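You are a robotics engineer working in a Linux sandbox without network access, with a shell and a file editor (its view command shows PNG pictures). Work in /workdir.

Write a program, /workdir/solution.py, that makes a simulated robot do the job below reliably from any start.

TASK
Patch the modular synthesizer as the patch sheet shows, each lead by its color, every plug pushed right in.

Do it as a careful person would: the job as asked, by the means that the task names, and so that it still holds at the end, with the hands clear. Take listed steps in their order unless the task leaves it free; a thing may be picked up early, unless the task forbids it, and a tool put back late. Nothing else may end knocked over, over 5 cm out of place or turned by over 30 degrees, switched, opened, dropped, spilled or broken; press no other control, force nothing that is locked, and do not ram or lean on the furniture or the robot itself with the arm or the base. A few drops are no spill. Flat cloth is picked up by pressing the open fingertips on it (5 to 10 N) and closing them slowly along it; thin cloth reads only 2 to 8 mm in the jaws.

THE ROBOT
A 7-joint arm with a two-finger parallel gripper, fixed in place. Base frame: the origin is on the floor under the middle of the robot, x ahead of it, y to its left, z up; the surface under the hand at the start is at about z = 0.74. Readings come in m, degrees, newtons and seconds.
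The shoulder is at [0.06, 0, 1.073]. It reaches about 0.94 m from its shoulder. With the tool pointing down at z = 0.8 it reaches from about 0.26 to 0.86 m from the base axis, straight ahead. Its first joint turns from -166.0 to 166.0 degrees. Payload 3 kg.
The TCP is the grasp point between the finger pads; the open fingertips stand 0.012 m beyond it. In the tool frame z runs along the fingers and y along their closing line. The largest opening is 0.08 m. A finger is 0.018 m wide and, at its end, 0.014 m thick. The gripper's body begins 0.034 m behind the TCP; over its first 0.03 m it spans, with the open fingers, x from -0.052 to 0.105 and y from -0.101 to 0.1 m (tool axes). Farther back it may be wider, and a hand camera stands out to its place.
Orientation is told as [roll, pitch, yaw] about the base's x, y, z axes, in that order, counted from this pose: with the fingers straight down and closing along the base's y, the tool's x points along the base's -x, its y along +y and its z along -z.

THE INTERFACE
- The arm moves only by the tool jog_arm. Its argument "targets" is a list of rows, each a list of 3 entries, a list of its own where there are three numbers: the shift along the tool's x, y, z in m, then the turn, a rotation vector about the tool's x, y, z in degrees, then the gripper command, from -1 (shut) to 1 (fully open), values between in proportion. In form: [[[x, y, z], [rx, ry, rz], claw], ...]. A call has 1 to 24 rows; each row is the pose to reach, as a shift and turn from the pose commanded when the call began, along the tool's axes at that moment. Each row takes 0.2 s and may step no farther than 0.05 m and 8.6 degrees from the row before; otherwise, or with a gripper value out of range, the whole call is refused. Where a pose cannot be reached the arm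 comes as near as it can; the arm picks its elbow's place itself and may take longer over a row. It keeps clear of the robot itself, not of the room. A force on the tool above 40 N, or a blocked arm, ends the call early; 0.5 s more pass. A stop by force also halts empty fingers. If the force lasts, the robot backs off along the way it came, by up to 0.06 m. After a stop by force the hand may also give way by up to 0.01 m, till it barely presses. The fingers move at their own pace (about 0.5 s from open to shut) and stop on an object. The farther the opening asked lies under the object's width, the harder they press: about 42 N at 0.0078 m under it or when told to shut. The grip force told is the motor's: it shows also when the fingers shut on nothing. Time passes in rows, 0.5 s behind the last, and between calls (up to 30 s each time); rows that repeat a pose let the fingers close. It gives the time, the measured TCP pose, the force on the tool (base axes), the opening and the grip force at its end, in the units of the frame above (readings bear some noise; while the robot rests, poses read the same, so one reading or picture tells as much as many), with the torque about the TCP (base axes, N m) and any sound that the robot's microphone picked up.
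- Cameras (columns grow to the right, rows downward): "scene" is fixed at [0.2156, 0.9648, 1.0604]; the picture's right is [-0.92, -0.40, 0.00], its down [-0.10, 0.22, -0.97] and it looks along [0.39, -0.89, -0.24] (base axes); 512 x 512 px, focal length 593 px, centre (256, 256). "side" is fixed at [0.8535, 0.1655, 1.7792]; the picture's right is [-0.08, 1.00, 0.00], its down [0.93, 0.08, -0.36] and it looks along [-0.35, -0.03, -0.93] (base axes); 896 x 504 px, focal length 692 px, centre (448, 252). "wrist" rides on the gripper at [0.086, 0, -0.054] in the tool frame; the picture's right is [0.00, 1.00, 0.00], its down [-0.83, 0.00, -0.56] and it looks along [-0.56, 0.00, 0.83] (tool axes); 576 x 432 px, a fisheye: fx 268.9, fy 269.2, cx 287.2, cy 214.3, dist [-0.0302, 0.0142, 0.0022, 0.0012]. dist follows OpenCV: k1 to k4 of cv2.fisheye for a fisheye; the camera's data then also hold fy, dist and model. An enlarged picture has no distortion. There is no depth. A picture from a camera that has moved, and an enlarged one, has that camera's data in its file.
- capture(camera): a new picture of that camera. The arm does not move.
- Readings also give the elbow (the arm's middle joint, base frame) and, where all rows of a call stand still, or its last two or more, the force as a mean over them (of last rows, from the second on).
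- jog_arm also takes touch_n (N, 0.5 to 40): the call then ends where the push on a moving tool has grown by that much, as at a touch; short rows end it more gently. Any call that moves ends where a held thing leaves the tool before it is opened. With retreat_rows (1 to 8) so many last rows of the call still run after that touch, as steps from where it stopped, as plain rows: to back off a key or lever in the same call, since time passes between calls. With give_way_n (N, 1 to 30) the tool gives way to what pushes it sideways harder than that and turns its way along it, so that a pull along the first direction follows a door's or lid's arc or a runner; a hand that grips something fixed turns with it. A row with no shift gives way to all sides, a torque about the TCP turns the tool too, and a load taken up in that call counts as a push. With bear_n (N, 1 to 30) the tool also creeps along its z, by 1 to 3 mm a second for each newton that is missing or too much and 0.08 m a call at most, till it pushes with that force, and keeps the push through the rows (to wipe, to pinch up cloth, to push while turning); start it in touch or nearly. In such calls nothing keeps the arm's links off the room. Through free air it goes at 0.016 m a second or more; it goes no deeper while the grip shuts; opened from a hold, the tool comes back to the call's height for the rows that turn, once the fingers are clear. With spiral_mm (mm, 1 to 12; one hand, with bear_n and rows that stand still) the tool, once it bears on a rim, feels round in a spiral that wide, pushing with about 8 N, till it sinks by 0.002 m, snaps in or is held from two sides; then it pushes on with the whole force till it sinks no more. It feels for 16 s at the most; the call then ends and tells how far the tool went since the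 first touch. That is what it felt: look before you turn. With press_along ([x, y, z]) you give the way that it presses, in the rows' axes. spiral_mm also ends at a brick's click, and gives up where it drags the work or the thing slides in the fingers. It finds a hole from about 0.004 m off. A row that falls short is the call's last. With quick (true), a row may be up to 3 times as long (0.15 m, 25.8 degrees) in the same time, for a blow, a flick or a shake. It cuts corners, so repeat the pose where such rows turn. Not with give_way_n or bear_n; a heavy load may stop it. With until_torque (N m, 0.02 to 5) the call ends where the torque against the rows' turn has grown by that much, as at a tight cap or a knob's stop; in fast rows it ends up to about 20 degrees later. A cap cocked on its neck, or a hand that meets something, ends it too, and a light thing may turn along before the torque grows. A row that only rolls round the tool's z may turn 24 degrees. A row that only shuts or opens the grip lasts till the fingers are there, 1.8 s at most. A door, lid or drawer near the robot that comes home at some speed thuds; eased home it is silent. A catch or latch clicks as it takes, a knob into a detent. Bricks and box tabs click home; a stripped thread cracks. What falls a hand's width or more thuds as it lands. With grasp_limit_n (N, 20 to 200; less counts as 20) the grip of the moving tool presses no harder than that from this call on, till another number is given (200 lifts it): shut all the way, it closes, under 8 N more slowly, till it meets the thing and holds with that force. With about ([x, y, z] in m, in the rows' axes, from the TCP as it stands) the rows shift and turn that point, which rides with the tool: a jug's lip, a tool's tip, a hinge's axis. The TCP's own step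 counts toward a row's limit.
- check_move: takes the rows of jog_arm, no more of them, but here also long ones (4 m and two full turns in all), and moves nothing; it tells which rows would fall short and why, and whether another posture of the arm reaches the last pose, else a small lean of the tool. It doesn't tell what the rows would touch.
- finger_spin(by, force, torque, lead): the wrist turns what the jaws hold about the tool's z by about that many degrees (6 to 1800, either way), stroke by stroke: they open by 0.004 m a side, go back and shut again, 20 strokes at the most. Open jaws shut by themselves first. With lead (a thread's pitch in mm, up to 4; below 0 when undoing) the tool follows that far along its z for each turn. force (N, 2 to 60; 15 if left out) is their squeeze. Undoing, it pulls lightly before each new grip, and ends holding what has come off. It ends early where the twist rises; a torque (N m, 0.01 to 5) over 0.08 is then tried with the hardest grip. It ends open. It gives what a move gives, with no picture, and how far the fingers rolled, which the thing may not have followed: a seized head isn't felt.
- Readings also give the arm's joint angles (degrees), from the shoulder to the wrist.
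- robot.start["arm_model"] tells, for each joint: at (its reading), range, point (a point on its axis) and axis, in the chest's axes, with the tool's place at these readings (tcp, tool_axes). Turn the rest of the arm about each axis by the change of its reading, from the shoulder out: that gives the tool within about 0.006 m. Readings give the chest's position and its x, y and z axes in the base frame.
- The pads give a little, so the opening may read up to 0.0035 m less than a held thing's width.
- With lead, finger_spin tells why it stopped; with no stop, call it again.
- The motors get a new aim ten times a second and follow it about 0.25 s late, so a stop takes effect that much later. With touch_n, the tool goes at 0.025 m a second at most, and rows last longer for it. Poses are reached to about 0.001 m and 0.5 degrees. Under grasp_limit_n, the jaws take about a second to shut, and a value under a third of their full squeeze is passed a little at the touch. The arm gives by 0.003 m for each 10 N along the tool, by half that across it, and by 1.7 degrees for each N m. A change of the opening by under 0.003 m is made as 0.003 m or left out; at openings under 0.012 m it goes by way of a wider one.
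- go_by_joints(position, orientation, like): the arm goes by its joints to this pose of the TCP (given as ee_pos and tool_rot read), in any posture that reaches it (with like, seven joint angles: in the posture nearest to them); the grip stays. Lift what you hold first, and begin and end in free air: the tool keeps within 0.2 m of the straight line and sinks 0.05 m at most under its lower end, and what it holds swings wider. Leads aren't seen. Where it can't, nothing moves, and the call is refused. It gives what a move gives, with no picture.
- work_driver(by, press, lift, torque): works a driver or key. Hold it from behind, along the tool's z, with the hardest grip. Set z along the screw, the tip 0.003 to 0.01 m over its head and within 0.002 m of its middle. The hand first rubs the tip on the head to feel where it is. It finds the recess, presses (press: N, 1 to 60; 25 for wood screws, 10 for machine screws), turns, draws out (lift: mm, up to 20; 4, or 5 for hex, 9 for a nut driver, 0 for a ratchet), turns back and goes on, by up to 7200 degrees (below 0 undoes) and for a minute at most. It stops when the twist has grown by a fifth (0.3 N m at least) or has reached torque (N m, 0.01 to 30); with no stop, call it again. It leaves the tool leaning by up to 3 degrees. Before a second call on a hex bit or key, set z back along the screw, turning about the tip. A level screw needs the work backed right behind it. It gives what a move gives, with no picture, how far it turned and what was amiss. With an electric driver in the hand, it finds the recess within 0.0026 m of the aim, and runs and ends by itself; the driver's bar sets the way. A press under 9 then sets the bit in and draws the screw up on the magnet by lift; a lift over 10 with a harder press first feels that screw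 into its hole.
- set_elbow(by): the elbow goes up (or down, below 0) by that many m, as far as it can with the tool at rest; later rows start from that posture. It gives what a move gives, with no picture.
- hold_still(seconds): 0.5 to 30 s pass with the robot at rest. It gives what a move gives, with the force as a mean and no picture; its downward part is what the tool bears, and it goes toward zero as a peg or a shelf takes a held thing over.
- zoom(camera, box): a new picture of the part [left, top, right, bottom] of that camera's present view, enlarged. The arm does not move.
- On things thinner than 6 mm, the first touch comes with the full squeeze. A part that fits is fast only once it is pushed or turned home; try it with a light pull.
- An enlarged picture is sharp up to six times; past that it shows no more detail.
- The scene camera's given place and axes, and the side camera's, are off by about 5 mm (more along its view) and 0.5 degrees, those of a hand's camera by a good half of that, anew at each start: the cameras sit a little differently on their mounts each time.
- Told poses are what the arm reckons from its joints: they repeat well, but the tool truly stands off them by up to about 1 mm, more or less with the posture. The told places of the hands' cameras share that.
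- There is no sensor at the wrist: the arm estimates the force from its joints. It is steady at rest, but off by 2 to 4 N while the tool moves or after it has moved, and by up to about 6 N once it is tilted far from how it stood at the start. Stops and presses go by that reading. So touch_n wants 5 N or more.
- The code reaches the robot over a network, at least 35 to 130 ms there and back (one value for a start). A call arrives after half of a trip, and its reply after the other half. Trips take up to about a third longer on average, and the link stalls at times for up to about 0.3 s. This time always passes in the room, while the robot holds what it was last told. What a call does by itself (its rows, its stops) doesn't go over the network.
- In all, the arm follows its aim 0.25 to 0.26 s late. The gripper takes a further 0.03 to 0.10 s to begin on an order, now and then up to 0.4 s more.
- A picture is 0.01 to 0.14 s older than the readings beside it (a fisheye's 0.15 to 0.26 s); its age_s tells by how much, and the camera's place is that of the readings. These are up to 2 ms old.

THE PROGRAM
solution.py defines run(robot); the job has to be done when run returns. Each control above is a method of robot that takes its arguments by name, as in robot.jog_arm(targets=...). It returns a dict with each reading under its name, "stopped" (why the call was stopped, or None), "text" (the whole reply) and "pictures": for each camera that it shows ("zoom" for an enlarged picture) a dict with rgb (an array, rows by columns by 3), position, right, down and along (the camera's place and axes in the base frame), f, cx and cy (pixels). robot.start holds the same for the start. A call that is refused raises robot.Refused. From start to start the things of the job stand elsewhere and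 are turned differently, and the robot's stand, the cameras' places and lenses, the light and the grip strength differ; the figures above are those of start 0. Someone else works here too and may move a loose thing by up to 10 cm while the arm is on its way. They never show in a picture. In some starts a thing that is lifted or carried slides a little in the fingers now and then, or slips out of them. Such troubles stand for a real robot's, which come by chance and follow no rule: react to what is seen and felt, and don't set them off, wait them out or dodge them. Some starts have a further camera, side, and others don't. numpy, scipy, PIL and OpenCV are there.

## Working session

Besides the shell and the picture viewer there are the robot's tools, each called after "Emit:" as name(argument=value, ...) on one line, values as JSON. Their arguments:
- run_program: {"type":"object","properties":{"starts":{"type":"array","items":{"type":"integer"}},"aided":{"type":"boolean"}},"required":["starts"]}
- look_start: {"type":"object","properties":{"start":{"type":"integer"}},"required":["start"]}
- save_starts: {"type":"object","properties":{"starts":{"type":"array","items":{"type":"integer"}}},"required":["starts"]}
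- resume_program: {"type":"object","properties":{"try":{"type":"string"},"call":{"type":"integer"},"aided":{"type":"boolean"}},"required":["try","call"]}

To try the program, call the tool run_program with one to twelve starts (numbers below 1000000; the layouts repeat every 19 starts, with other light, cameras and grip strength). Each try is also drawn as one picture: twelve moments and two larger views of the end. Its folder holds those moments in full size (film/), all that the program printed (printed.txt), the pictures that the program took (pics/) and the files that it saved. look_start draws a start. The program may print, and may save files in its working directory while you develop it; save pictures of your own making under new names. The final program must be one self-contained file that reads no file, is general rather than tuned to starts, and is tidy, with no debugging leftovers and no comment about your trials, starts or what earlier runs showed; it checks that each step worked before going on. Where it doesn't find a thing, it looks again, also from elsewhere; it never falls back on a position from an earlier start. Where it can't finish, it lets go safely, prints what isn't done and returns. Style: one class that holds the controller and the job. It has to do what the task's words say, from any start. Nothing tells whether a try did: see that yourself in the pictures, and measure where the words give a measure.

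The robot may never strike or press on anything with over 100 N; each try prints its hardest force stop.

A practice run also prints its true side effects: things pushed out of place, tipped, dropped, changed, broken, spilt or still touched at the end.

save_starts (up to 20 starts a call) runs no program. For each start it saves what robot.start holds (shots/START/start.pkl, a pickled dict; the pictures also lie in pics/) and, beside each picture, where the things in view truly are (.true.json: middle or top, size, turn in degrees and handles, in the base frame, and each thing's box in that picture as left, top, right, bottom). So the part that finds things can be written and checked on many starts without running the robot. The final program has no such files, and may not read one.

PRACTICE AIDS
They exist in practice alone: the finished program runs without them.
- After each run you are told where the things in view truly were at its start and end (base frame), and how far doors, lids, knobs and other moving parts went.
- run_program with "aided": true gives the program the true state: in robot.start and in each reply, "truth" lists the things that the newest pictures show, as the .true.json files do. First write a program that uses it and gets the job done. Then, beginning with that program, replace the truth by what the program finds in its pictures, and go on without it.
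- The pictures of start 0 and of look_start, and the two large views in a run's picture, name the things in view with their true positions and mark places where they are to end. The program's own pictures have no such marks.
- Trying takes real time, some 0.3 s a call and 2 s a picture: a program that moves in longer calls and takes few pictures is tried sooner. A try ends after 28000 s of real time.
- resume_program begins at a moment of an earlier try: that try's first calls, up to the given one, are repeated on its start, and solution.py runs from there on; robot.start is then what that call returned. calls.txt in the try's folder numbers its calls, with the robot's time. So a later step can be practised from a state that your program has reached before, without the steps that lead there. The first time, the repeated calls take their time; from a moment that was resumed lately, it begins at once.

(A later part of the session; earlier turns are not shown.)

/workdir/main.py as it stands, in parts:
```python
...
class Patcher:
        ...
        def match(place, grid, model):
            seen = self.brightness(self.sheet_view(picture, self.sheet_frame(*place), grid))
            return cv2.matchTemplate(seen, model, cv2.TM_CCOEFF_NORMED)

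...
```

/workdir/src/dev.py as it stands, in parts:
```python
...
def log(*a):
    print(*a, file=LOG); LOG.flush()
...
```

```bash
cd /workdir; grep -v '^   \[' runs/043_start90/log.txt | cut -c1-220 | sed -n 1,140p; cat runs/043_start90/printed.txt
```

```text
fit_panel (14, [14], [0.277, 0.4245, 0.787, 0.7806], [-0.0, 1.8, -4.2, -1.5, -0.1, -0.1, -0.0, -0.1, -0.0, -0.1, 0.0, -0.0, 0.0]) 
fit_panel (14, [14], [0.277, 0.4245, 0.787, 0.7806], [-0.0, 1.9, -4.2, -1.4, -0.1, -0.1, -0.0, -0.1, -0.0, -0.1, 0.0, -0.0, 0.0]) 
find_case [0.277, 0.4245, 0.787, 0.7806] 
fit_panel (54, [7, 7, 7, 6, 6, 7, 7, 7], [0.2744, 0.4224, 0.787, 0.781], [-0.1, -1.2, -4.8, 0.5, 1.1, -0.6, -0.0, -1.6, -0.0, 0.4, 0.4, 0.0, -0.0]) 
fit_panel (54, [7, 7, 7, 6, 6, 7, 7, 7], [0.2744, 0.4224, 0.787, 0.781], [-0.1, -1.2, -4.8, 0.4, 1.1, -0.6, -0.0, -1.6, -0.0, 0.4, 0.4, 0.0, -0.0]) 
read_sheet 5 
fit_either_way (3, '[-114, 182, -40] hd-23 tl0', 1.0, '') 
fit_either_way (3, '[-128, 147, -41] hd-23 tl0', 1.0, '') 
find_plugs ('blue', ['[-114, 182, -40] hd-23 tl0 cr0.00 ', '[-128, 147, -41] hd-23 tl0 cr0.00 ']) 
caught_at ([-0.076, 0.19, -0.041], [0.175, 0.209], 0.039) 
plan_shift ('[-114, 182, -40] hd-23 tl0', '->', '[-156, 301, -41] hd-0 tl0', [-0.05, -0.02, 0.02], True) 
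reach_down (True, 0.023) 
take ('blue', [0, 0, -23], '[-114, 182, -41] hd-22 tl0', '') 
begin_lead ========== 
fit_either_way (3, '[-165, 252, -40] hd-1 tl1', 1.0, '') 
fit_either_way (3, '[-135, 183, -40] hd17 tl0', 1.0, '') 
find_plugs ('blue', ['[-165, 252, -40] hd-1 tl1 cr0.00 ', '[-135, 183, -40] hd17 tl0 cr0.00 ']) 
caught_at None 
plan_insertion ('[-165, 252, -40] hd-1 tl1', 'FILTER OUT', True) 
reach_down (True, 0.023) 
take ('blue', [0, 44, -1], '[-165, 253, -41] hd-1 tl0', '') 
sight_hole ('FILTER OUT', [-0.7, 1.2, -0.3]) 
sight_tip True 
feel_for (True, [0, -45, 0]) 
push True 
plug_in (np.True_, True) 
begin_lead ========== 
unfold True 
fit_either_way (3, '[-89, -56, -27] hd-152 tl60', 0.62, '') 
fit_either_way (3, '[-84, -59, -38] hd77 tl-10', 1.0, '') 
fit_either_way (3, '[-92, -69, -23] hd150 tl62', 0.68, '') 
fit_either_way (3, '[-89, -56, -27] hd-152 tl60', 0.62, '') 
fit_either_way (3, '[-81, -70, -46] hd10 tl-62', 0.53, '') 
find_plugs ('blue', ['[-84, -59, -38] hd77 tl-10 cr0.00 ']) cpu3
plan_insertion ('[-84, -59, -38] hd77 tl-10', 'AMPLIFIER IN', False) 
plan_insertion ('[-146, -98, -31] hd-0 tl27', 'AMPLIFIER IN', True) 
plan_insertion ('[-134, -60, -31] hd-0 tl27', 'AMPLIFIER IN', True) 
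plan_insertion ('[-159, -136, -31] hd-0 tl27', 'AMPLIFIER IN', True) 
plan_insertion ('[-159, -94, -41] hd-0 tl0', 'AMPLIFIER IN', True) 
plan_insertion ('[-159, -136, -41] hd-0 tl0', 'AMPLIFIER IN', True) 
plan_insertion ('[-159, -51, -41] hd-0 tl0', 'AMPLIFIER IN', True) 
plan_insertion ('[-159, -178, -41] hd-0 tl0', 'AMPLIFIER IN', True) 
plan_insertion ('[-159, -9, -41] hd-0 tl0', 'AMPLIFIER IN', True) 
plan_shift ('[-84, -59, -38] hd77 tl-10', '->', '[-146, -98, -31] hd-0 tl27', 'high', False) 
plan_shift ('[-84, -59, -38] hd77 tl-10', '->', '[-134, -60, -31] hd-0 tl27', 'high', False) 
plan_shift ('[-84, -59, -38] hd77 tl-10', '->', '[-159, -136, -31] hd-0 tl27', 'high', False) 
plan_shift ('[-84, -59, -38] hd77 tl-10', '->', '[-159, -94, -41] hd-0 tl0', 'high', False) 
plan_shift ('[-84, -59, -38] hd77 tl-10', '->', '[-159, -94, -41] hd-0 tl0', False, False) 
plan_shift ('[-84, -59, -38] hd77 tl-10', '->', '[-159, -136, -41] hd-0 tl0', False, False) 
plan_shift ('[-84, -59, -38] hd77 tl-10', '->', '[-159, -51, -41] hd-0 tl0', False, False) 
plan_shift ('[-84, -59, -38] hd77 tl-10', '->', '[-159, -178, -41] hd-0 tl0', False, False) 
plan_shift ('[-84, -59, -38] hd77 tl-10', '->', '[-159, -9, -41] hd-0 tl0', False, False) 
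cable_piece None 
cable_in_air ['[-58, -38, 34] hd148 tl35', '[-67, -31, 42] hd139 tl40', '[-65, -4, 74] hd46 tl8', '[-56, 3, 76] hd33 tl-26', '[-70, -7, 10] hd-8 tl87', '[-70, -8, 25] hd-144 tl83', '[-73, -9, 40] hd-170 tl82', '[-60, -2,
plan_shift ('[-58, -38, 34] hd148 tl35', '->', '[-154, -95, 0] hd74 tl0', False, True) 
reach_down (True, 0.023) 
take (None, [0, -15, 148], '[-58, -38, 34] hd148 tl35', '') 
stir TROUBLE the lead did not come along
finish_lead TROUBLE the lead did not come along
fit_panel (13, [13], [0.2725, 0.4194, 0.787, 0.7644], [-0.1, -1.2, -4.8, 0.4, 1.1, -0.6, -0.0, -1.6, -0.0, 0.4, 0.4, 0.0, -0.0]) 
fit_panel (13, [13], [0.2725, 0.4194, 0.787, 0.7644], [-0.1, -1.2, -4.8, 0.4, 1.1, -0.6, -0.0, -1.6, -0.0, 0.4, 0.4, 0.0, -0.0]) 
fit_either_way (3, '[-87, -55, -39] hd71 tl-7', 1.0, '') 
fit_either_way (3, '[-87, -55, -39] hd72 tl-6', 1.0, '') 
fit_either_way (3, '[-87, -55, -39] hd71 tl-6', 1.0, '') 
fit_either_way (3, '[-87, -55, -39] hd71 tl-7', 1.0, '') 
fit_either_way (3, '[-87, -55, -39] hd71 tl-7', 1.0, '') 
find_plugs ('blue', ['[-87, -55, -39] hd71 tl-7 cr0.00 ']) 
plan_insertion ('[-87, -55, -39] hd71 tl-7', 'AMPLIFIER IN', False) 
plan_insertion ('[-145, -99, -31] hd0 tl27', 'AMPLIFIER IN', True) 
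plan_insertion ('[-146, -56, -31] hd0 tl27', 'AMPLIFIER IN', True) 
plan_insertion ('[-144, -141, -31] hd0 tl27', 'AMPLIFIER IN', True) 
plan_insertion ('[-153, -90, -41] hd0 tl0', 'AMPLIFIER IN', False) 
plan_insertion ('[-152, -133, -41] hd0 tl0', 'AMPLIFIER IN', False) 
plan_insertion ('[-154, -48, -41] hd0 tl0', 'AMPLIFIER IN', False) 
plan_insertion ('[-155, -5, -41] hd0 tl0', 'AMPLIFIER IN', False) 
plan_insertion ('[-76, -314, -41] hd0 tl0', 'AMPLIFIER IN', True) 
plan_shift ('[-87, -55, -39] hd71 tl-7', '->', '[-145, -99, -31] hd0 tl27', 'high', False) 
plan_shift ('[-87, -55, -39] hd71 tl-7', '->', '[-146, -56, -31] hd0 tl27', 'high', False) 
plan_shift ('[-87, -55, -39] hd71 tl-7', '->', '[-144, -141, -31] hd0 tl27', 'high', False) 
plan_shift ('[-87, -55, -39] hd71 tl-7', '->', '[-76, -314, -41] hd0 tl0', 'high', False) 
plan_shift ('[-87, -55, -39] hd71 tl-7', '->', '[-153, -90, -41] hd0 tl0', False, False) 
plan_shift ('[-87, -55, -39] hd71 tl-7', '->', '[-152, -133, -41] hd0 tl0', False, False) 
plan_shift ('[-87, -55, -39] hd71 tl-7', '->', '[-154, -48, -41] hd0 tl0', False, False) 
plan_shift ('[-87, -55, -39] hd71 tl-7', '->', '[-155, -5, -41] hd0 tl0', False, False) 
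plan_shift ('[-87, -55, -39] hd71 tl-7', '->', '[-76, -314, -41] hd0 tl0', False, False) 
cable_piece None 
cable_in_air ['[-72, -53, 50] hd147 tl25', '[-83, -45, 59] hd139 tl36', '[-91, -36, 68] hd111 tl39', '[-80, -15, -1] hd-162 tl70', '[-85, -17, 13] hd-152 tl75', '[-71, -13, 13] hd-40 tl85', '[-87, -19, 28] hd-132 tl78', 
plan_shift ('[-72, -53, 50] hd147 tl25', '->', '[-149, -95, 0] hd73 tl0', False, True) 
reach_down (True, 0.023) 
take (None, [0, -5, 147], '[-72, -53, 50] hd147 tl25', '') 
stir TROUBLE the lead did not come along
finish_lead TROUBLE the lead did not come along
cable_piece None 
cable_in_air ['[-72, -53, 51] hd158 tl22', '[-85, -46, 57] hd146 tl23', '[-95, -37, 63] hd131 tl28', '[-70, 3, 52] hd74 tl40', '[-101, -18, 76] hd75 tl38', '[-97, -8, 80] hd59 tl6', '[-76, 8, 77] hd-172 tl34', '[-74, -11
plan_shift ('[-72, -53, 51] hd158 tl22', '->', '[-149, -95, 0] hd79 tl0', False, True) 
reach_down (True, 0.023) 
take (None, [0, -2, 158], '[-72, -53, 51] hd158 tl22', '') 
stir  
fit_panel (1, [4], [0.2725, 0.4194, 0.787, 0.7644], [-0.1, -1.2, -4.8, 0.4, 1.1, -0.6, -0.0, -1.6, -0.0, 0.4, 0.4, 0.0, -0.0]) 
fit_panel (0, [1], [0.2725, 0.4194, 0.787, 0.7644], [-0.1, -1.2, -4.8, 0.4, 1.1, -0.6, -0.0, -1.6, -0.0, 0.4, 0.4, 0.0, -0.0]) 
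fit_panel (13, [13], [0.2344, 0.379, 0.787, 0.4591], [-0.1, -1.2, -4.8, 0.4, 1.1, -0.6, -0.0, -1.6, -0.0, 0.4, 0.4, 0.0, -0.0]) 
fit_panel (13, [13], [0.2344, 0.379, 0.787, 0.4591], [-0.1, -1.2, -4.8, 0.4, 1.1, -0.6, -0.0, -1.6, -0.0, 0.4, 0.4, 0.0, -0.0]) 
find_case [0.2344, 0.379, 0.787, 0.4591] 
fit_either_way (3, '[-119, -57, -39] hd67 tl0', 1.0, '') 
find_plugs ('blue', ['[-119, -57, -39] hd67 tl0 cr0.00 ']) 
plan_insertion ('[-119, -57, -39] hd67 tl0', 'AMPLIFIER IN', False) 
plan_insertion ('[-135, 91, -41] hd-0 tl0', 'AMPLIFIER IN', False) 
plan_insertion ('[-122, 51, -41] hd-0 tl0', 'AMPLIFIER IN', False) 
plan_insertion ('[-108, 11, -41] hd-0 tl0', 'AMPLIFIER IN', False) 
plan_insertion ('[6, -327, -41] hd-0 tl0', 'AMPLIFIER IN', False) 
plan_insertion ('[52, -316, -41] hd-0 tl0', 'AMPLIFIER IN', False) 
plan_insertion ('[-133, 83, -31] hd-0 tl27', 'AMPLIFIER IN', False) 
plan_insertion ('[-119, 43, -31] hd-0 tl27', 'AMPLIFIER IN', False) 
plan_insertion ('[-119, 3, -31] hd-0 tl27', 'AMPLIFIER IN', False) 
plan_shift ('[-119, -57, -39] hd67 tl0', '->', '[-135, 91, -41] hd-0 tl0', 'high', False) 
plan_shift ('[-119, -57, -39] hd67 tl0', '->', '[-122, 51, -41] hd-0 tl0', 'high', False) 
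plan_shift ('[-119, -57, -39] hd67 tl0', '->', '[-108, 11, -41] hd-0 tl0', 'high', False) 
plan_shift ('[-119, -57, -39] hd67 tl0', '->', '[6, -327, -41] hd-0 tl0', 'high', False) 
plan_shift ('[-119, -57, -39] hd67 tl0', '->', '[-135, 91, -41] hd-0 tl0', False, False) 
plan_shift ('[-119, -57, -39] hd67 tl0', '->', '[-122, 51, -41] hd-0 tl0', False, True) 
reach_down (True, 0.023) 
take TROUBLE the fingers did not get it
finish_lead TROUBLE the fingers did not get it
unfold True 
unfold False 
unfold False 
fit_either_way (3, '[-149, -44, -39] hd62 tl-2', 1.0, '') 
fit_either_way (3, '[-149, -44, -39] hd62 tl-1', 1.0, '') 
fit_either_way (3, '[-149, -44, -39] hd62 tl-1', 1.0, '') 
fit_either_way (3, '[-149, -44, -39] hd62 tl-2', 1.0, '') 
fit_either_way (3, '[-149, -44, -39] hd62 tl-2', 1.0, '') 
find_plugs ('blue', ['[-149, -44, -39] hd62 tl-2 cr0.10 ']) 
plan_insertion ('[-133, 83, -31] hd-0 tl27', 'AMPLIFIER IN', False) 
plan_insertion ('[-119, 43, -31] hd-0 tl27', 'AMPLIFIER IN', False) 
plan_insertion ('[-119, 3, -31] hd-0 tl27', 'AMPLIFIER IN', False) 
plan_insertion ('[-135, 91, -41] hd-0 tl0', 'AMPLIFIER IN', False) 
plan_insertion ('[-122, 51, -41] hd-0 tl0', 'AMPLIFIER IN', False) 
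plan_insertion ('[-108, 11, -41] hd-0 tl0', 'AMPLIFIER IN', False) 
plan_insertion ('[6, -327, -41] hd-0 tl0', 'AMPLIFIER IN', False) 
plan_insertion ('[52, -316, -41] hd-0 tl0', 'AMPLIFIER IN', False) 
blue lead: the lead did not come along
blue lead: the lead did not come along
blue lead: the fingers did not get it
blue lead: the fingers did not get it
blue lead: the corner of the case was out of reach
red lead: the corner of the case was out of reach
red lead: the corner of the case was out of reach
red lead: the fingers did not get it
```

```bash
cd /workdir; sed -n 1035,1135p runs/043_start81/log.txt | cut -c1-230
```

```text
feel_for (True, [0, -45, 11]) 
   [948] jog t1375.2 p[0.2695, 0.3678, 0.8133] r[0.0, -46.2, 68.7] F[2.5, -2.9, 24.9] op0.0105 q[-48, 84, 63, 156, -155, 44, 64] 
   [949] jog t1376.8 p[0.2692, 0.3667, 0.8119] r[0.0, -46.4, 68.8] F[1.1, -2.1, 28.9] op0.0105 q[-49, 85, 62, 156, -156, 44, 64] 
   [950] jog t1377.8 p[0.2688, 0.3657, 0.8101] r[0.1, -46.2, 68.7] F[-0.7, -0.5, 23.0] op0.0105 q[-49, 85, 62, 156, -156, 44, 64] 
rock True 
   [951] jog t1379.6 p[0.2687, 0.3651, 0.8078] r[0.1, -46.3, 68.7] F[0.8, -2.8, 25.2] op0.0105 q[-49, 85, 62, 156, -157, 44, 64] 
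   [952] jog t1381.2 p[0.2686, 0.3646, 0.8033] r[0.2, -46.0, 68.6] F[-1.2, -2.6, 18.8] op0.0105 q[-49, 85, 61, 155, -157, 44, 64]  heard: snap
   [953] jog t1382.8 p[0.2685, 0.3644, 0.8029] r[0.2, -46.4, 68.7] F[0.2, -1.1, 26.4] op0.0105 q[-49, 85, 61, 155, -158, 43, 64] 
   [954] jog t1384.4 p[0.2686, 0.364, 0.8027] r[0.2, -46.5, 68.7] F[-1.2, -0.2, 28.9] op0.0105 q[-49, 85, 60, 155, -158, 43, 64] 
   [955] jog t1385.6 p[0.2686, 0.364, 0.8028] r[0.2, -46.0, 68.6] F[-2.0, -1.2, 15.3] op0.0105 q[-49, 85, 61, 155, -157, 44, 64] 
push True 
plug_in (np.True_, True) 
   [956] jog t1387.5 p[0.2686, 0.3639, 0.8028] r[0.2, -46.0, 68.6] F[-1.3, 1.8, 2.1] op0.0235 q[-49, 85, 61, 155, -157, 44, 64] 
   [957] jog t1389.1 p[0.2596, 0.3379, 0.8257] r[0.1, -45.5, 68.6] F[0.7, 1.3, -0.2] op0.0235 q[-55, 80, 63, 161, -154, 42, 63] 
   [958] jog t1390.2 p[0.257, 0.3335, 0.9142] r[0.2, -45.3, 68.6] F[-0.9, 0.6, -1.2] op0.0235 q[-63, 76, 81, 168, -134, 42, 58] 
finish_lead ========== 
   [959] jog t1391.9 p[0.257, 0.3336, 0.9141] r[0.2, -45.5, 68.6] F[-1.0, 0.8, -1.2] op0.0799 q[-63, 76, 81, 168, -134, 42, 58] 
   [960] go_by_joints REFUSED it found no way there; nothing moved [[0.29, 0.29, 0.91], [-7.13, -19.57, 71.47], [-66.51, 60.33, 98.48, 165.66, -93.46, 50.56, 38.12]]
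   [960] jog t1393.2 p[0.2941, 0.3813, 0.9744] r[0.2, -45.3, 68.6] F[-0.9, 0.3, 0.0] op0.0799 q[-55, 76, 93, 159, -118, 44, 54] 
unfold True 
   [961] go_ t1394.2 p[0.2938, 0.3819, 1.0004] r[0.2, -45.4, 68.6] F[-0.5, -0.1, -0.4] op0.0799 q[-56, 75, 98, 159, -112, 44, 52] 
   [962] go_ t1396.8 p[0.2311, 0.3005, 1.0004] r[0.1, 8.8, 69.6] F[2.1, 1.3, -0.2] op0.0799 q[-59, 46, 123, 152, -38, 73, 23] 
   [963] go_ t1398.7 p[0.2471, 0.2571, 0.8879] r[-7.1, 35.8, 61.3] F[0.2, 0.8, 1.4] op0.0799 q[-26, 16, 84, 145, -24, 72, 14] 
   [964] go_ t1400.6 p[0.3332, 0.2716, 1.0005] r[-19.9, 20.8, 45.4] F[-0.4, 0.5, -0.8] op0.0799 q[9, -13, 43, 139, -10, 72, 5] 
   [965] go_ t1402.6 p[0.35, 0.403, 1.0283] r[-0.4, 0.6, 30.8] F[-0.6, -0.9, -0.6] op0.0799 q[52, -6, 2, 132, 0, 55, 23] 
   [966] go_ t1403.9 p[0.313, 0.3993, 1.0287] r[0.7, 2.3, 39.9] F[0.0, 0.4, 0.9] op0.0799 q[40, -9, 17, 135, 5, 56, 14] 
   [967] go_ t1405.2 p[0.28, 0.3913, 1.0176] r[0.7, 4.7, 48.9] F[-0.3, 0.5, 1.1] op0.0799 q[27, -13, 32, 138, 10, 58, 4] 
   [968] go_ t1406.4 p[0.2516, 0.3763, 0.9918] r[0.0, 8.5, 57.3] F[0.0, 1.6, 0.9] op0.0799 q[14, -16, 48, 142, 14, 59, -6] 
   [970] capture
   [971] go_ t1410.0 p[0.1136, 0.432, 0.9067] r[0.0, -23.1, 74.5] F[1.4, 0.9, 0.8] op0.0799 q[26, -7, 65, 162, 25, -2, -8] 
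   [973] zoom
stands_in (('yellow', 'SEQUENCER PITCH'), -0.58) 
   [974] go_ t1413.2 p[0.1766, 0.391, 0.9063] r[0.0, -23.0, 74.4] F[0.1, 2.3, 0.2] op0.0799 q[22, -11, 66, 161, 71, 5, -55] 
   [976] zoom
stands_in (('yellow', 'OSCILLATOR PITCH'), -0.39) 
   [977] go_ t1416.3 p[0.1774, 0.3908, 0.9997] r[-0.2, -22.9, 74.4] F[0.5, 0.9, -1.2] op0.0799 q[25, -41, 56, 160, 62, 35, -43] 
   [978] go_by_joints REFUSED it found no way there; nothing moved [[0.34, 0.29, 1.0], [-0.0, -22.89, 74.34], [-5.52, -41.59, 51.68, 159.47, 66.02, 47.82, -77.5]]
   [978] jog t1417.6 p[0.2018, 0.4457, 1.0599] r[-0.2, -22.8, 74.4] F[-0.7, -0.7, -0.9] op0.0799 q[16, -38, 56, 148, 51, 42, -38] 
unfold True 
   [979] go_ t1420.0 p[0.3539, 0.4001, 1.0283] r[0.5, 0.1, 118.5] F[-1.5, 0.8, 0.6] op0.0799 q[52, -6, 2, 132, 0, 54, -65] 
   [980] go_ t1421.9 p[0.3161, 0.3941, 0.9913] r[3.3, -20.5, 101.3] F[-0.6, 1.4, 1.2] op0.0799 q[20, -12, 33, 146, 40, 40, -78] 
   [981] go_ t1423.6 p[0.3373, 0.2872, 0.9058] r[0.1, -23.2, 74.3] F[-0.6, 1.6, 0.8] op0.0799 q[-9, -18, 63, 160, 79, 23, -92] 
   [983] zoom
stands_in (('blue', 'FILTER OUT'), -0.06) 
   [984] go_ t1425.9 p[0.3688, 0.2669, 0.9058] r[0.2, -23.1, 74.5] F[-1.8, 1.1, 0.5] op0.0799 q[-13, -14, 60, 158, 74, 24, -94] 
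   [986] zoom
stands_in (('blue', 'AMPLIFIER IN'), -0.21) 
   [987] go_by_joints REFUSED it found no way there; nothing moved [[0.37, 0.27, 1.0], [0.14, -23.1, 74.38], [-11.33, -37.78, 50.81, 157.43, 64.3, 47.81, -82.48]]
unfold False 
   [987] go_ t1430.0 p[0.3935, 0.3669, 1.0285] r[0.7, 0.1, 127.5] F[-0.5, 0.5, -0.3] op0.0799 q[47, -6, 1, 132, 0, 55, -80] 
   [988] go_ t1431.7 p[0.2569, 0.4407, 0.9792] r[0.4, -20.9, 106.4] F[1.5, -0.2, 0.9] op0.0799 q[35, -9, 30, 146, 38, 31, -72] 
   [989] go_ t1433.4 p[0.209, 0.3695, 0.906] r[0.1, -23.1, 74.0] F[-0.4, 2.0, 0.5] op0.0799 q[20, -13, 62, 161, 77, 8, -66] 
   [991] zoom
stands_in (('red', 'OSCILLATOR RAMP'), -0.12) 
   [992] go_ t1435.8 p[0.2094, 0.3702, 0.9201] r[0.1, -23.1, 74.1] F[-0.6, 0.2, 0.0] op0.0799 q[22, -18, 59, 162, 73, 12, -61] 
   [993] go_ t1437.2 p[0.3054, 0.3079, 0.9202] r[0.2, -22.6, 74.2] F[-1.3, -0.1, -0.5] op0.0799 q[3, -21, 57, 162, 75, 24, -81] 
   [994] go_ t1438.1 p[0.3051, 0.3083, 0.9057] r[0.1, -23.1, 74.1] F[0.3, 1.1, 1.8] op0.0799 q[4, -16, 57, 161, 78, 18, -86] 
   [996] zoom
stands_in (('red', 'FILTER IN'), -0.31) 
   [997] go_ t1440.5 p[0.3054, 0.3088, 0.92] r[0.2, -23.1, 74.1] F[0.5, 1.3, -1.1] op0.0799 q[3, -21, 58, 162, 76, 23, -82] 
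   [998] go_ t1442.2 p[0.1234, 0.3772, 0.9204] r[-0.1, -22.7, 74.3] F[0.4, 0.4, 0.2] op0.0799 q[34, -24, 64, 165, 71, 12, -43] 
   [999] go_ t1443.2 p[0.1236, 0.3782, 0.9064] r[0.0, -22.7, 74.3] F[0.2, 0.2, 1.0] op0.0799 q[29, -19, 69, 164, 76, 8, -48] 
   [1001] zoom
stands_in (('green', 'SEQUENCER GATE'), -0.49) 
   [1002] go_ t1447.2 p[0.186, 0.3871, 0.9764] r[3.1, -37.2, 73.2] F[-0.6, 1.9, 1.0] op0.0799 q[79, -17, 8, 159, 102, -3, -90] 
   [1003] go_ t1449.9 p[0.2201, 0.3154, 0.9064] r[-0.2, -23.0, 74.2] F[-1.3, 1.9, 1.2] op0.0799 q[136, -16, -60, 155, 122, -16, -127] 
   [1005] zoom
stands_in (('green', 'ENVELOPE GATE'), -0.72) 
   [1006] go_ t1453.9 p[0.3153, 0.3104, 0.9455] r[-3.4, -34.7, 75.6] F[-0.7, 1.0, 0.4] op0.0799 q[75, -15, -14, 160, 96, 2, -110] 
   [1007] go_ t1456.2 p[0.3472, 0.2332, 0.906] r[-0.2, -22.9, 74.6] F[0.0, 2.0, 1.3] op0.0799 q[19, -15, 27, 166, 69, 19, -93] 
   [1009] zoom
stands_in (('purple', 'AMPLIFIER LEVEL'), -0.29) 
   [1010] go_ t1460.0 p[0.3389, 0.2947, 0.9556] r[-6.7, -36.1, 76.8] F[1.1, 0.3, 0.0] op0.0799 q[74, -17, -18, 160, 98, 1, -117] 
   [1011] go_ t1462.5 p[0.2517, 0.2951, 0.9063] r[-0.1, -23.1, 74.4] F[0.8, 0.7, 1.5] op0.0799 q[133, -20, -65, 155, 123, -18, -136] 
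   [1013] zoom
stands_in (('purple', 'ENVELOPE OUT'), -0.29) 
   [1014] jog t1465.1 p[0.2517, 0.295, 0.9063] r[-0.1, -23.1, 74.4] F[0.8, 0.7, 1.5] op0.0799 q[134, -20, -66, 155, 123, -18, -136] 
   [1015] go_ t1467.7 p[0.2554, 0.458, 1.0052] r[28.7, -32.8, 64.5] F[4.9, -1.9, -18.3] op0.0799 q[111, -14, -46, 148, 61, 22, -63] 
   [1016] go_ t1470.2 p[0.2521, 0.3768, 0.9922] r[0.0, 8.7, 57.1] F[-0.4, 1.6, -0.1] op0.0799 q[92, -12, -29, 142, -6, 58, 10] 
   [1018] capture
fit_panel (0, [0], [0.2798, 0.4201, 0.787, 0.9972], [0.2, 0.2, -1.7, 3.4, -2.2, 3.1, 0.0, -1.2, 0.2, 0.2, 1.0, 0.8, 0.1]) 
fit_panel (0, [0], [0.2798, 0.4201, 0.787, 0.9972], [0.2, 0.2, -1.7, 3.4, -2.2, 3.1, 0.0, -1.2, 0.2, 0.2, 1.0, 0.8, 0.1]) 
   [1019] capture
   [1020] go_ t1473.6 p[0.2088, 0.4024, 1.0156] r[-0.3, 5.8, 59.7] F[1.1, -0.1, 0.7] op0.0799 q[94, -14, -24, 141, -6, 58, 15] 
   [1022] capture
fit_panel (4, [4], [0.2453, 0.4708, 0.787, 1.0656], [0.2, 0.2, -1.7, 3.4, -2.2, 3.1, 0.0, -1.2, 0.2, 0.2, 1.0, 0.8, 0.1]) 
fit_panel (4, [4], [0.2453, 0.4708, 0.787, 1.0656], [0.2, 0.2, -1.7, 3.4, -2.2, 3.1, 0.0, -1.2, 0.2, 0.2, 1.0, 0.8, 0.1]) 
find_case [0.2453, 0.4708, 0.787, 1.0656] 
END 1474.8 cpu 50.801305582
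```

```bash
cd /workdir; ls runs/043_start81 runs/043_start81/film; ls runs/043_start81/pics | tail -8; cat off.py; cat montage.py
```

```text
runs/043_start81:
calls.txt
film
film.png
log.txt
pics
printed.txt
solution.py

runs/043_start81/film:
00_0s.png
01_46s.png
02_91s.png
03_145s.png
04_225s.png
05_354s.png
06_541s.png
07_669s.png
08_825s.png
09_1020s.png
10_1257s.png
11_1475s.png
953_zoom.json
953_zoom.png
956_zoom.json
956_zoom.png
966_zoom.json
966_zoom.png
967_zoom.json
967_zoom.png
import json, pickle, glob, re, numpy as np, importlib, types
from PIL import Image
import main
P = main.Patcher
START = pickle.load(open(sorted(glob.glob('shots/*/start.pkl'))[0], 'rb'))
def make(run, line=None):
    s = P(types.SimpleNamespace(start=START))
    L = open(f'runs/{run}/log.txt').read().split('\n')[:line]
    l = [l for l in L if l.startswith('fit_panel')][-1]
    t = eval(l[len('fit_panel'):].split(') ')[0] + ')')
    s.case, s.errors = np.array(t[2]), np.array(t[3]) / 1000
    s.edge = (-s.panel_axes()[0], -s.panel_axes()[0] @ s.from_panel(-0.5, 0))
    return s
def pic(run, n):
    f = glob.glob(f'runs/{run}/pics/{n:03d}_*.png')[0]
    j = json.load(open(f[:-4] + '.json'))
    j = {k: np.array(v) if isinstance(v, list) else v for k, v in j.items()}
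    return dict(j, rgb=np.array(Image.open(f).convert('RGB')), screws=np.zeros((7, 6)))
import sys, pickle
from PIL import Image
import numpy as np
def load(f):
    if f.endswith('.pkl'): return Image.fromarray(pickle.load(open(f,'rb'))['pic']['rgb'])
    return Image.open(f).convert('RGB')
out=sys.argv[1]; n=int(sys.argv[2]); sc=float(sys.argv[3]); ims=[load(f) for f in sys.argv[4:]]
ims=[i.resize((int(i.size[0]*sc),int(i.size[1]*sc)),Image.LANCZOS) for i in ims]
w=max(i.size[0] for i in ims); h=max(i.size[1] for i in ims)
M=Image.new('RGB',(w*n,h*((len(ims)+n-1)//n)))
for i,im in enumerate(ims): M.paste(im,((i%n)*w,(i//n)*h))
M.save(out)
```

```bash
cd /workdir; python3 montage.py view/m.png 2 0.8 runs/043_start81/film/10_1257s.png runs/043_start81/film/11_1475s.png; ls runs/043_start81/pics | sort -n | tail -12; python3 -c "
from PIL import Image; print(Image.open('view/m.png').size)"
```

```text
1081_zoom.json
1081_zoom.png
1085_zoom.json
1085_zoom.png
1089_zoom.json
1089_zoom.png
1095_wrist.json
1095_wrist.png
1096_wrist.json
1096_wrist.png
1099_wrist.json
1099_wrist.png
(1024, 320)
```

View /workdir/view/m.png

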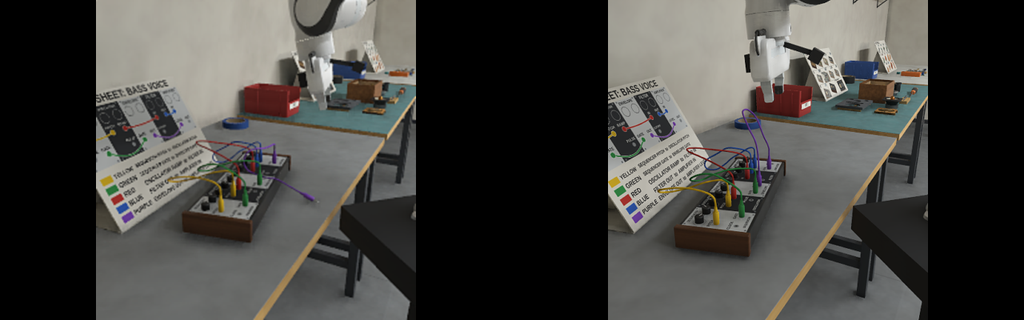

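```bash
cd /workdir; ls runs/043_start81/pics/*wrist.png | sed 's/.*\///' | sort -n | tail -6; f=$(ls runs/043_start81/pics/*wrist.png | sed 's/.*\///' | sort -n | tail -4 | sed 's/^/runs\/043_start81\/pics\//'); python3 montage.py view/m.png 2 1 $f
cat > t46.py <<'E'
import re, glob, sys
# forces at the end of go_by_joints moves with an empty hand
for run in sorted(glob.glob('runs/0[34]*_start*')):
    try: L = open(run + '/log.txt').read().split('\n')
    except: continue
    for l in L:
        m = re.match(r'\s+\[(\d+)\] go_ t\S+ p(\[.*?\]) r(\[.*?\]) F(\[.*?\]) op(\S+)', l)
        if m:
            F = eval(m[4]); op = float(m[5])
            if op > 0.02 and sum(f*f for f in F) ** .5 > 7: print(run, l[:170])
E
python3 t46.py | tail -40
```

```text
930_wrist.png
934_wrist.png
1044_wrist.png
1095_wrist.png
1096_wrist.png
1099_wrist.png
runs/034_start38    [151] go_ t196.1 p[0.4173, 0.0011, 0.9185] r[32.2, 16.6, -2.9] F[7.7, 1.3, 0.4] op0.0499 q[-20, -5, 7, 150, 34, 62, -28] 
runs/034_start38    [402] go_ t564.8 p[0.4499, -0.0679, 1.0002] r[-9.0, 58.7, -7.4] F[6.7, 1.4, -3.1] op0.0499 q[-44, 22, 42, 110, -15, 113, 9] 
runs/040_start75    [354] go_ t490.0 p[0.4039, 0.3617, 1.0002] r[0.0, -51.9, 58.1] F[-6.3, 3.4, 1.0] op0.0796 q[159, 27, -109, 148, 124, 28, -111] 
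runs/040_start75    [627] go_ t876.7 p[0.1818, 0.4534, 1.0004] r[0.2, -52.0, 46.5] F[-5.1, 5.6, 3.0] op0.0801 q[-23, 70, 104, 158, -122, 81, 100] 
runs/043_start81    [1015] go_ t1467.7 p[0.2554, 0.458, 1.0052] r[28.7, -32.8, 64.5] F[4.9, -1.9, -18.3] op0.0799 q[111, -14, -46, 148, 61, 22, -63] 
```

View /workdir/view/m.png

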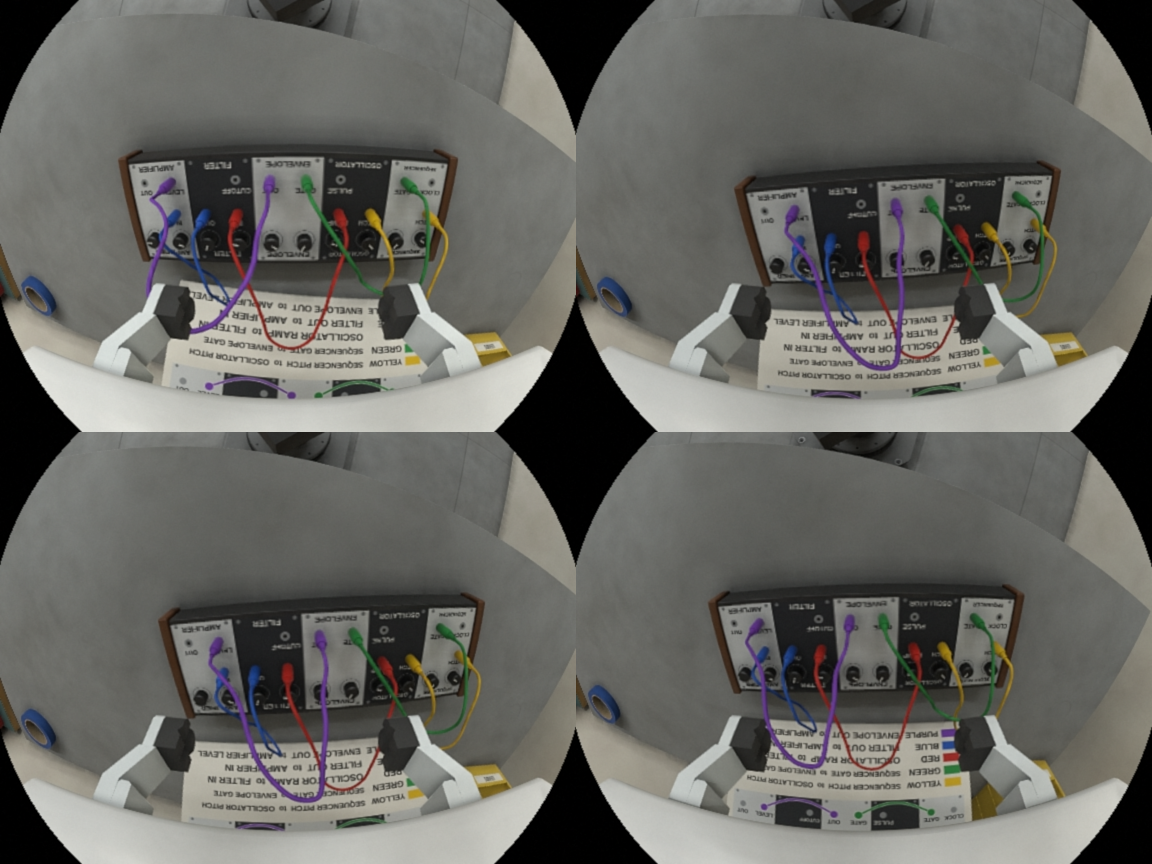

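```bash
cd /workdir; cat mkres.py src/x8.py src/x9.py; grep -n "plug_in\|find_plugs\|stir\|^take" runs/043_start90/log.txt | head -20; cat findpic.py
```

```text
# mkres.py start 'python statements'  -> src/x8.py for resume_program
import sys, pickle, numpy as np
n = int(sys.argv[1]); st = pickle.load(open(f'shots/{n}/start.pkl', 'rb'))
def lit(x):
    if isinstance(x, dict): return {k: lit(v) for k, v in x.items() if k != 'rgb'}
    return np.asarray(x).tolist() if isinstance(x, (np.ndarray, np.generic, list, tuple)) else x
d = {k: lit(st[k]) for k in ('arm_model', 'chest axes', 'chest position', 'ee_pos', 'tool_rot', 'opening')}
d['pictures'] = {'wrist': lit(st['pictures']['wrist'])}
body = '\n'.join('        ' + l for l in sys.argv[2].split('\n'))
open('src/x8.py', 'w').write(f'''
START = {d!r}
def run(robot):
    w = START['pictures']['wrist']
    for k in ('position', 'right', 'down', 'along'): w[k] = np.array(w[k])
    w['rgb'] = np.zeros((432, 576, 3), np.uint8)
    p = Proxy(robot); now = p.start; p.start = START
    s = Patcher(p); s.state = now; s.opening = now['opening']
    try:
{body}
    except Enough: log('GAVE UP')
    finally: log('END', s.robot.t, 'cpu', time.process_time())
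''')

START = {'arm_model': {'at': [77.99, -1.42, 1.1, 124.31, 0.03, 57.12, 79.08], 'range': [[-164.0, 164.0], [-99.0, 99.0], [-164.0, 164.0], [6.0, 174.0], [-164.0, 164.0], [-33.0, 179.0], [-209.0, 119.0]], 'point': [[0.06, 0.0, 0.0], [0.06, 0.0, 0.0], [0.0584, -0.0077, 0.3159], [0.074, 0.0733, 0.318], [0.1435, 0.4339, 0.1787], [0.1435, 0.4339, 0.1787], [0.1602, 0.5203, 0.0717]], 'axis': [[0.0, 0.0, 1.0], [-0.9781, 0.2081, 0.0], [-0.0052, -0.0243, 0.9997], [-0.9819, 0.1892, -0.0005], [0.1591, 0.8245, -0.543], [-0.9819, 0.1895, 0.0], [0.0, -0.0002, -1.0]], 'slides': [False, False, False, False, False, False, False], 'tcp': [0.1602, 0.5203, -0.0283], 'tool_axes': [[-1.0, 0.0001, 0.0], [0.0, 1.0, -0.0002], [0.0, -0.0002, -1.0]]}, 'chest axes': [[1.0, 0.0, 0.0], [0.0, 1.0, 0.0], [0.0, 0.0, 1.0]], 'chest position': [0.0001, -0.0002, 1.0728], 'ee_pos': [0.1601, 0.5202, 1.0446], 'tool_rot': [0.0, 0.0, 0.0], 'opening': 0.08, 'pictures': {'wrist': {'position': [0.0738, 0.5199, 1.0991], 'right': [0.0005, 1.0, -0.0], 'down': [0.827, -0.0006, 0.5622], 'along': [0.5622, -0.0003, -0.827], 'f': 268.9, 'cx': 287.2, 'cy': 214.3, 'fy': 269.2, 'dist': [-0.0302, 0.0142, 0.0022, 0.0012], 'model': 'fisheye', 'age_s': 0.181}}}
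def run(robot):
    w = START['pictures']['wrist']
    for k in ('position', 'right', 'down', 'along'): w[k] = np.array(w[k])
    w['rgb'] = np.zeros((432, 576, 3), np.uint8)
    p = Proxy(robot); now = p.start; p.start = START
    s = Patcher(p); s.state = now; s.opening = now['opening']
    try:
        s.case = np.array([0.4095, 0.3827, 0.787, 0.9476]); s.errors[:] = np.array([0.4, -0.8, 2.0, -2.2, -1.1, -2.7, -0.0, -0.4, 1.1, 0.1, -0.6, 0.1, -0.0]) / 1000; s.calibrated = True
        s.seated = {"SEQUENCER PITCH": "yellow", "OSCILLATOR PITCH": "yellow", "FILTER OUT": "blue", "AMPLIFIER IN": "blue", "OSCILLATOR RAMP": "red", "FILTER IN": "red", "ENVELOPE GATE": "green", "SEQUENCER GATE": "green", "AMPLIFIER LEVEL": "purple", "ENVELOPE OUT": "purple"}
        s.firm = set(s.seated) - {"ENVELOPE OUT"}
        s.set_opening(0.08); s.look_at(s.from_panel(-0.03, 0), 0.3, s.case[3], 0.3); a = s.capture(); s.look_at(s.from_panel(-0.03, 0), 0.3, s.case[3], -0.25); s.study_table([a, s.capture()]); s.read_sheet()
        s.last_seen["purple"] = s.from_panel(-0.15, -0.019, -0.047)
        s.attempt("purple", s.make_sure, "ENVELOPE OUT")
        s.patch_lead("purple", ("ENVELOPE OUT", "AMPLIFIER LEVEL"))
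        print(s.seated.keys(), s.firm)
    except Enough: log('GAVE UP')
    finally: log('END', s.robot.t, 'cpu', time.process_time())

def run(robot):
    s = Patcher(Proxy(robot))
    s.find_case(); s.calibrate()
    for move in ((1, 0, -0.03), (-1, 0, -0.04), (1, 0.03, -0.02), (-1, 0.03, -0.02), (1, 0, 0.05), (-1, 0, 0.05)):
        c = s.case.copy(); corners = [s.from_panel(-0.074, v) for v in (0.2, -0.2)]
        s.attempt(None, s.move_case, *move); s.check_case()
        print(move, [r4((s.from_panel(-0.074, v) - k) @ s.panel_axes(c).T * 1000, 0)[:2] for v, k in zip((0.2, -0.2), corners)])
57:find_plugs ('blue', ['[-114, 182, -40] hd-23 tl0 cr0.00 ', '[-128, 147, -41] hd-23 tl0 cr0.00 ']) 
68:take ('blue', [0, 0, -23], '[-114, 182, -41] hd-22 tl0', '') 
99:find_plugs ('blue', ['[-165, 252, -40] hd-1 tl1 cr0.00 ', '[-135, 183, -40] hd17 tl0 cr0.00 ']) 
110:take ('blue', [0, 44, -1], '[-165, 253, -41] hd-1 tl0', '') 
136:plug_in (np.True_, True) 
163:find_plugs ('blue', ['[-84, -59, -38] hd77 tl-10 cr0.00 ']) cpu3
201:take (None, [0, -15, 148], '[-58, -38, 34] hd148 tl35', '') 
205:stir TROUBLE the lead did not come along
236:find_plugs ('blue', ['[-87, -55, -39] hd71 tl-7 cr0.00 ']) 
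274:take (None, [0, -5, 147], '[-72, -53, 50] hd147 tl25', '') 
277:stir TROUBLE the lead did not come along
307:take (None, [0, -2, 158], '[-72, -53, 51] hd158 tl22', '') 
317:stir  
343:find_plugs ('blue', ['[-119, -57, -39] hd67 tl0 cr0.00 ']) 
370:take TROUBLE the fingers did not get it
401:find_plugs ('blue', ['[-149, -44, -39] hd62 tl-2 cr0.10 ']) 
420:take ('blue', [-9, 22, 59], '[-147, -40, -41] hd63 tl0', '') 
445:find_plugs ('blue', ['[-127, 76, -40] hd2 tl1 cr0.00 ']) 
466:take ('blue', [0, 1, -178], '[-127, 76, -41] hd2 tl0', '') 
491:find_plugs ('blue', ['[-127, 81, -40] hd2 tl0 cr0.00 ']) 
"""findpic.py run x y z : zoom pictures whose TCP was near that place"""
import json,glob,sys,numpy as np
d=sys.argv[1]; p=np.array(list(map(float,sys.argv[2:5])))
for f in sorted(glob.glob(f'runs/{d}/pics/*.json'),key=lambda f:int(f.split('/')[-1].split('_')[0])):
    j=json.load(open(f))
    if 'right' not in j: continue
    r,dn,a=map(np.array,(j['right'],j['down'],j['along']))
    x=-0.83*dn-0.56*a; z=-0.56*dn+0.83*a
    tcp=np.array(j['position'])-0.086*x+0.054*z
    if np.linalg.norm(tcp-p)<0.003: print(f[:-5]+'.png')
```

```bash
cd /workdir; awk 'NR>=135 && NR<=200' runs/043_start90/log.txt | cut -c1-190
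```

```text
push True 
plug_in (np.True_, True) 
   [135] jog t180.9 p[0.3345, 0.348, 0.8052] r[-0.1, -45.9, 45.2] F[0.2, -1.8, -0.5] op0.0227 q[138, -69, -113, 154, -156, 54, 97] 
   [136] jog t182.3 p[0.315, 0.3276, 0.8292] r[0.1, -45.2, 45.0] F[1.1, -2.2, -1.1] op0.0227 q[132, -66, -109, 160, -153, 53, 96] 
   [137] jog t183.4 p[0.3107, 0.3252, 0.9155] r[0.1, -45.1, 45.1] F[0.5, -1.9, -0.7] op0.0227 q[120, -63, -89, 165, -134, 50, 88] 
begin_lead ========== 
   [138] jog t185.0 p[0.3112, 0.3252, 0.916] r[0.1, -45.2, 45.0] F[0.6, -1.8, -0.4] op0.0799 q[120, -63, -89, 165, -134, 50, 88] 
   [139] go_by_joints REFUSED it found no way there; nothing moved [[0.31, 0.32, 1.0], [-0.13, -45.13, 45.18], [110.46, -63.17, -70.27, 166.04, -112.66, 47.88, 78.19]]
   [139] jog t186.3 p[0.3524, 0.3687, 0.9768] r[0.1, -45.0, 45.1] F[-0.2, -2.5, -0.2] op0.0799 q[125, -63, -82, 156, -120, 50, 80] 
unfold True 
   [140] go_ t188.6 p[0.432, 0.2956, 1.1158] r[-4.1, -33.0, 12.9] F[0.3, 0.0, -1.7] op0.0799 q[85, -33, -38, 144, -58, 50, 70] 
   [141] go_ t190.7 p[0.3648, 0.3909, 1.028] r[-0.7, 0.2, -9.3] F[1.0, -0.5, 0.6] op0.0799 q[50, -6, 2, 132, 0, 55, 61] 
   [142] go_ t192.7 p[0.3121, 0.3866, 1.0641] r[-0.4, -1.8, 16.1] F[0.2, -1.3, -0.3] op0.0799 q[93, -18, -34, 136, -13, 59, 51] 
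   [143] go_ t194.6 p[0.238, 0.3857, 0.9923] r[-0.2, 8.5, 44.7] F[0.7, 0.4, -0.6] op0.0799 q[133, -27, -66, 141, -24, 61, 39] 
   [145] capture
   [146] go_ t198.0 p[0.2224, 0.2362, 0.9681] r[0.0, 14.3, 44.7] F[-0.7, -0.4, 0.6] op0.0799 q[122, -72, -68, 158, -51, 89, 55] 
   [148] capture
   [149] zoom
   [150] zoom
   [151] go_ t201.1 p[0.2497, 0.2714, 0.9125] r[0.1, 2.8, 85.0] F[0.5, 0.1, 0.4] op0.0799 q[127, -73, -79, 159, -73, 81, 21] 
   [153] zoom
   [154] go_ t204.7 p[0.2121, 0.309, 0.9117] r[-0.2, 2.9, 4.4] F[0.0, 0.0, 1.0] op0.0799 q[114, -28, -58, 163, -34, 40, 82] 
   [156] zoom
fit_either_way (3, '[-89, -56, -27] hd-152 tl60', 0.62, '') 
fit_either_way (3, '[-84, -59, -38] hd77 tl-10', 1.0, '') 
fit_either_way (3, '[-92, -69, -23] hd150 tl62', 0.68, '') 
fit_either_way (3, '[-89, -56, -27] hd-152 tl60', 0.62, '') 
fit_either_way (3, '[-81, -70, -46] hd10 tl-62', 0.53, '') 
find_plugs ('blue', ['[-84, -59, -38] hd77 tl-10 cr0.00 ']) cpu3
plan_insertion ('[-84, -59, -38] hd77 tl-10', 'AMPLIFIER IN', False) 
plan_insertion ('[-146, -98, -31] hd-0 tl27', 'AMPLIFIER IN', True) 
plan_insertion ('[-134, -60, -31] hd-0 tl27', 'AMPLIFIER IN', True) 
plan_insertion ('[-159, -136, -31] hd-0 tl27', 'AMPLIFIER IN', True) 
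plan_insertion ('[-159, -94, -41] hd-0 tl0', 'AMPLIFIER IN', True) 
plan_insertion ('[-159, -136, -41] hd-0 tl0', 'AMPLIFIER IN', True) 
plan_insertion ('[-159, -51, -41] hd-0 tl0', 'AMPLIFIER IN', True) 
plan_insertion ('[-159, -178, -41] hd-0 tl0', 'AMPLIFIER IN', True) 
plan_insertion ('[-159, -9, -41] hd-0 tl0', 'AMPLIFIER IN', True) 
plan_shift ('[-84, -59, -38] hd77 tl-10', '->', '[-146, -98, -31] hd-0 tl27', 'high', False) 
plan_shift ('[-84, -59, -38] hd77 tl-10', '->', '[-134, -60, -31] hd-0 tl27', 'high', False) 
plan_shift ('[-84, -59, -38] hd77 tl-10', '->', '[-159, -136, -31] hd-0 tl27', 'high', False) 
plan_shift ('[-84, -59, -38] hd77 tl-10', '->', '[-159, -94, -41] hd-0 tl0', 'high', False) 
plan_shift ('[-84, -59, -38] hd77 tl-10', '->', '[-159, -94, -41] hd-0 tl0', False, False) 
plan_shift ('[-84, -59, -38] hd77 tl-10', '->', '[-159, -136, -41] hd-0 tl0', False, False) 
plan_shift ('[-84, -59, -38] hd77 tl-10', '->', '[-159, -51, -41] hd-0 tl0', False, False) 
plan_shift ('[-84, -59, -38] hd77 tl-10', '->', '[-159, -178, -41] hd-0 tl0', False, False) 
plan_shift ('[-84, -59, -38] hd77 tl-10', '->', '[-159, -9, -41] hd-0 tl0', False, False) 
   [157] go_ t213.4 p[0.2543, 0.3193, 0.9806] r[0.0, 22.8, 45.0] F[-0.4, -0.9, -0.7] op0.0799 q[120, -21, -62, 141, -12, 72, 24] 
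   [159] capture
cable_piece None 
   [160] go_ t216.7 p[0.2979, 0.3266, 0.9687] r[-0.1, 17.3, 84.9] F[-0.1, -0.4, 0.5] op0.0799 q[122, -17, -64, 141, -24, 66, -10] 
   [162] capture
   [163] go_ t221.2 p[0.2409, 0.2802, 0.9493] r[-0.2, -5.7, 44.6] F[-0.5, -0.5, 0.0] op0.0799 q[119, -66, -69, 163, -68, 70, 60] 
   [165] capture
   [166] go_ t225.0 p[0.287, 0.3374, 0.9683] r[-0.2, 17.2, 4.7] F[0.0, -0.9, 0.7] op0.0799 q[110, -17, -58, 144, -2, 57, 51] 
   [168] capture
cable_in_air ['[-58, -38, 34] hd148 tl35', '[-67, -31, 42] hd139 tl40', '[-65, -4, 74] hd46 tl8', '[-56, 3, 76] hd33 tl-26', '[-70, -7, 10] hd-8 tl87', '[-70, -8, 25] hd-144 tl83', '[-73, -9
plan_shift ('[-58, -38, 34] hd148 tl35', '->', '[-154, -95, 0] hd74 tl0', False, True) 
   [169] jog t227.9 p[0.2869, 0.3371, 0.9682] r[-0.2, 17.1, 4.8] F[0.0, -1.0, 1.0] op0.05 q[110, -18, -58, 144, -2, 57, 51] 
   [170] go_ t230.2 p[0.2795, 0.3469, 0.9495] r[13.9, 7.5, 68.5] F[-0.3, -0.3, 0.2] op0.05 q[103, -11, -50, 145, 4, 53, -16] 
   [171] go_ t232.5 p[0.2719, 0.3541, 0.9249] r[13.0, -7.6, 129.3] F[0.9, 0.4, 0.9] op0.05 q[105, -6, -50, 146, 8, 49, -80] 
   [172] go_ t234.8 p[0.2647, 0.356, 0.8938] r[0.0, -14.8, -167.6] F[0.4, -0.3, 0.0] op0.05 q[106, 0, -49, 146, 15, 45, -147] 
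   [174] jog t237.4 p[0.2653, 0.3551, 0.8532] r[0.1, -14.8, -167.7] F[0.1, 0.1, 0.5] op0.023 q[104, 9, -45, 146, 27, 41, -156] 
   [175] jog t240.2 p[0.2649, 0.3562, 0.829] r[0.1, -14.8, -167.7] F[0.1, -0.7, 1.0] op0.023 q[101, 14, -41, 145, 33, 39, -161] 
reach_down (True, 0.023) 
   [176] jog t241.6 p[0.2648, 0.3562, 0.829] r[0.3, -14.3, -167.7] F[0.5, -0.9, 0.6] op0.0025 q[102, 14, -42, 146, 33, 39, -160] 
```

```bash
cd /workdir; a=$(python3 findpic.py 043_start90 0.2224 0.2362 0.9681); b=$(python3 findpic.py 043_start90 0.2497 0.2714 0.9125|head -1); c=$(python3 findpic.py 043_start90 0.2121 0.309 0.9117|head -1); echo $a $b $c; python3 montage.py view/m.png 3 0.9 $(echo $a | cut -d' ' -f1-2) $b $c $(python3 findpic.py 043_start90 0.2409 0.2802 0.9493|head -1) $(python3 findpic.py 043_start90 0.287 0.3374 0.9683|head -1)
```

```text
runs/043_start90/pics/175_wrist.png runs/043_start90/pics/176_zoom.png runs/043_start90/pics/177_zoom.png runs/043_start90/pics/180_zoom.png runs/043_start90/pics/184_zoom.png
```

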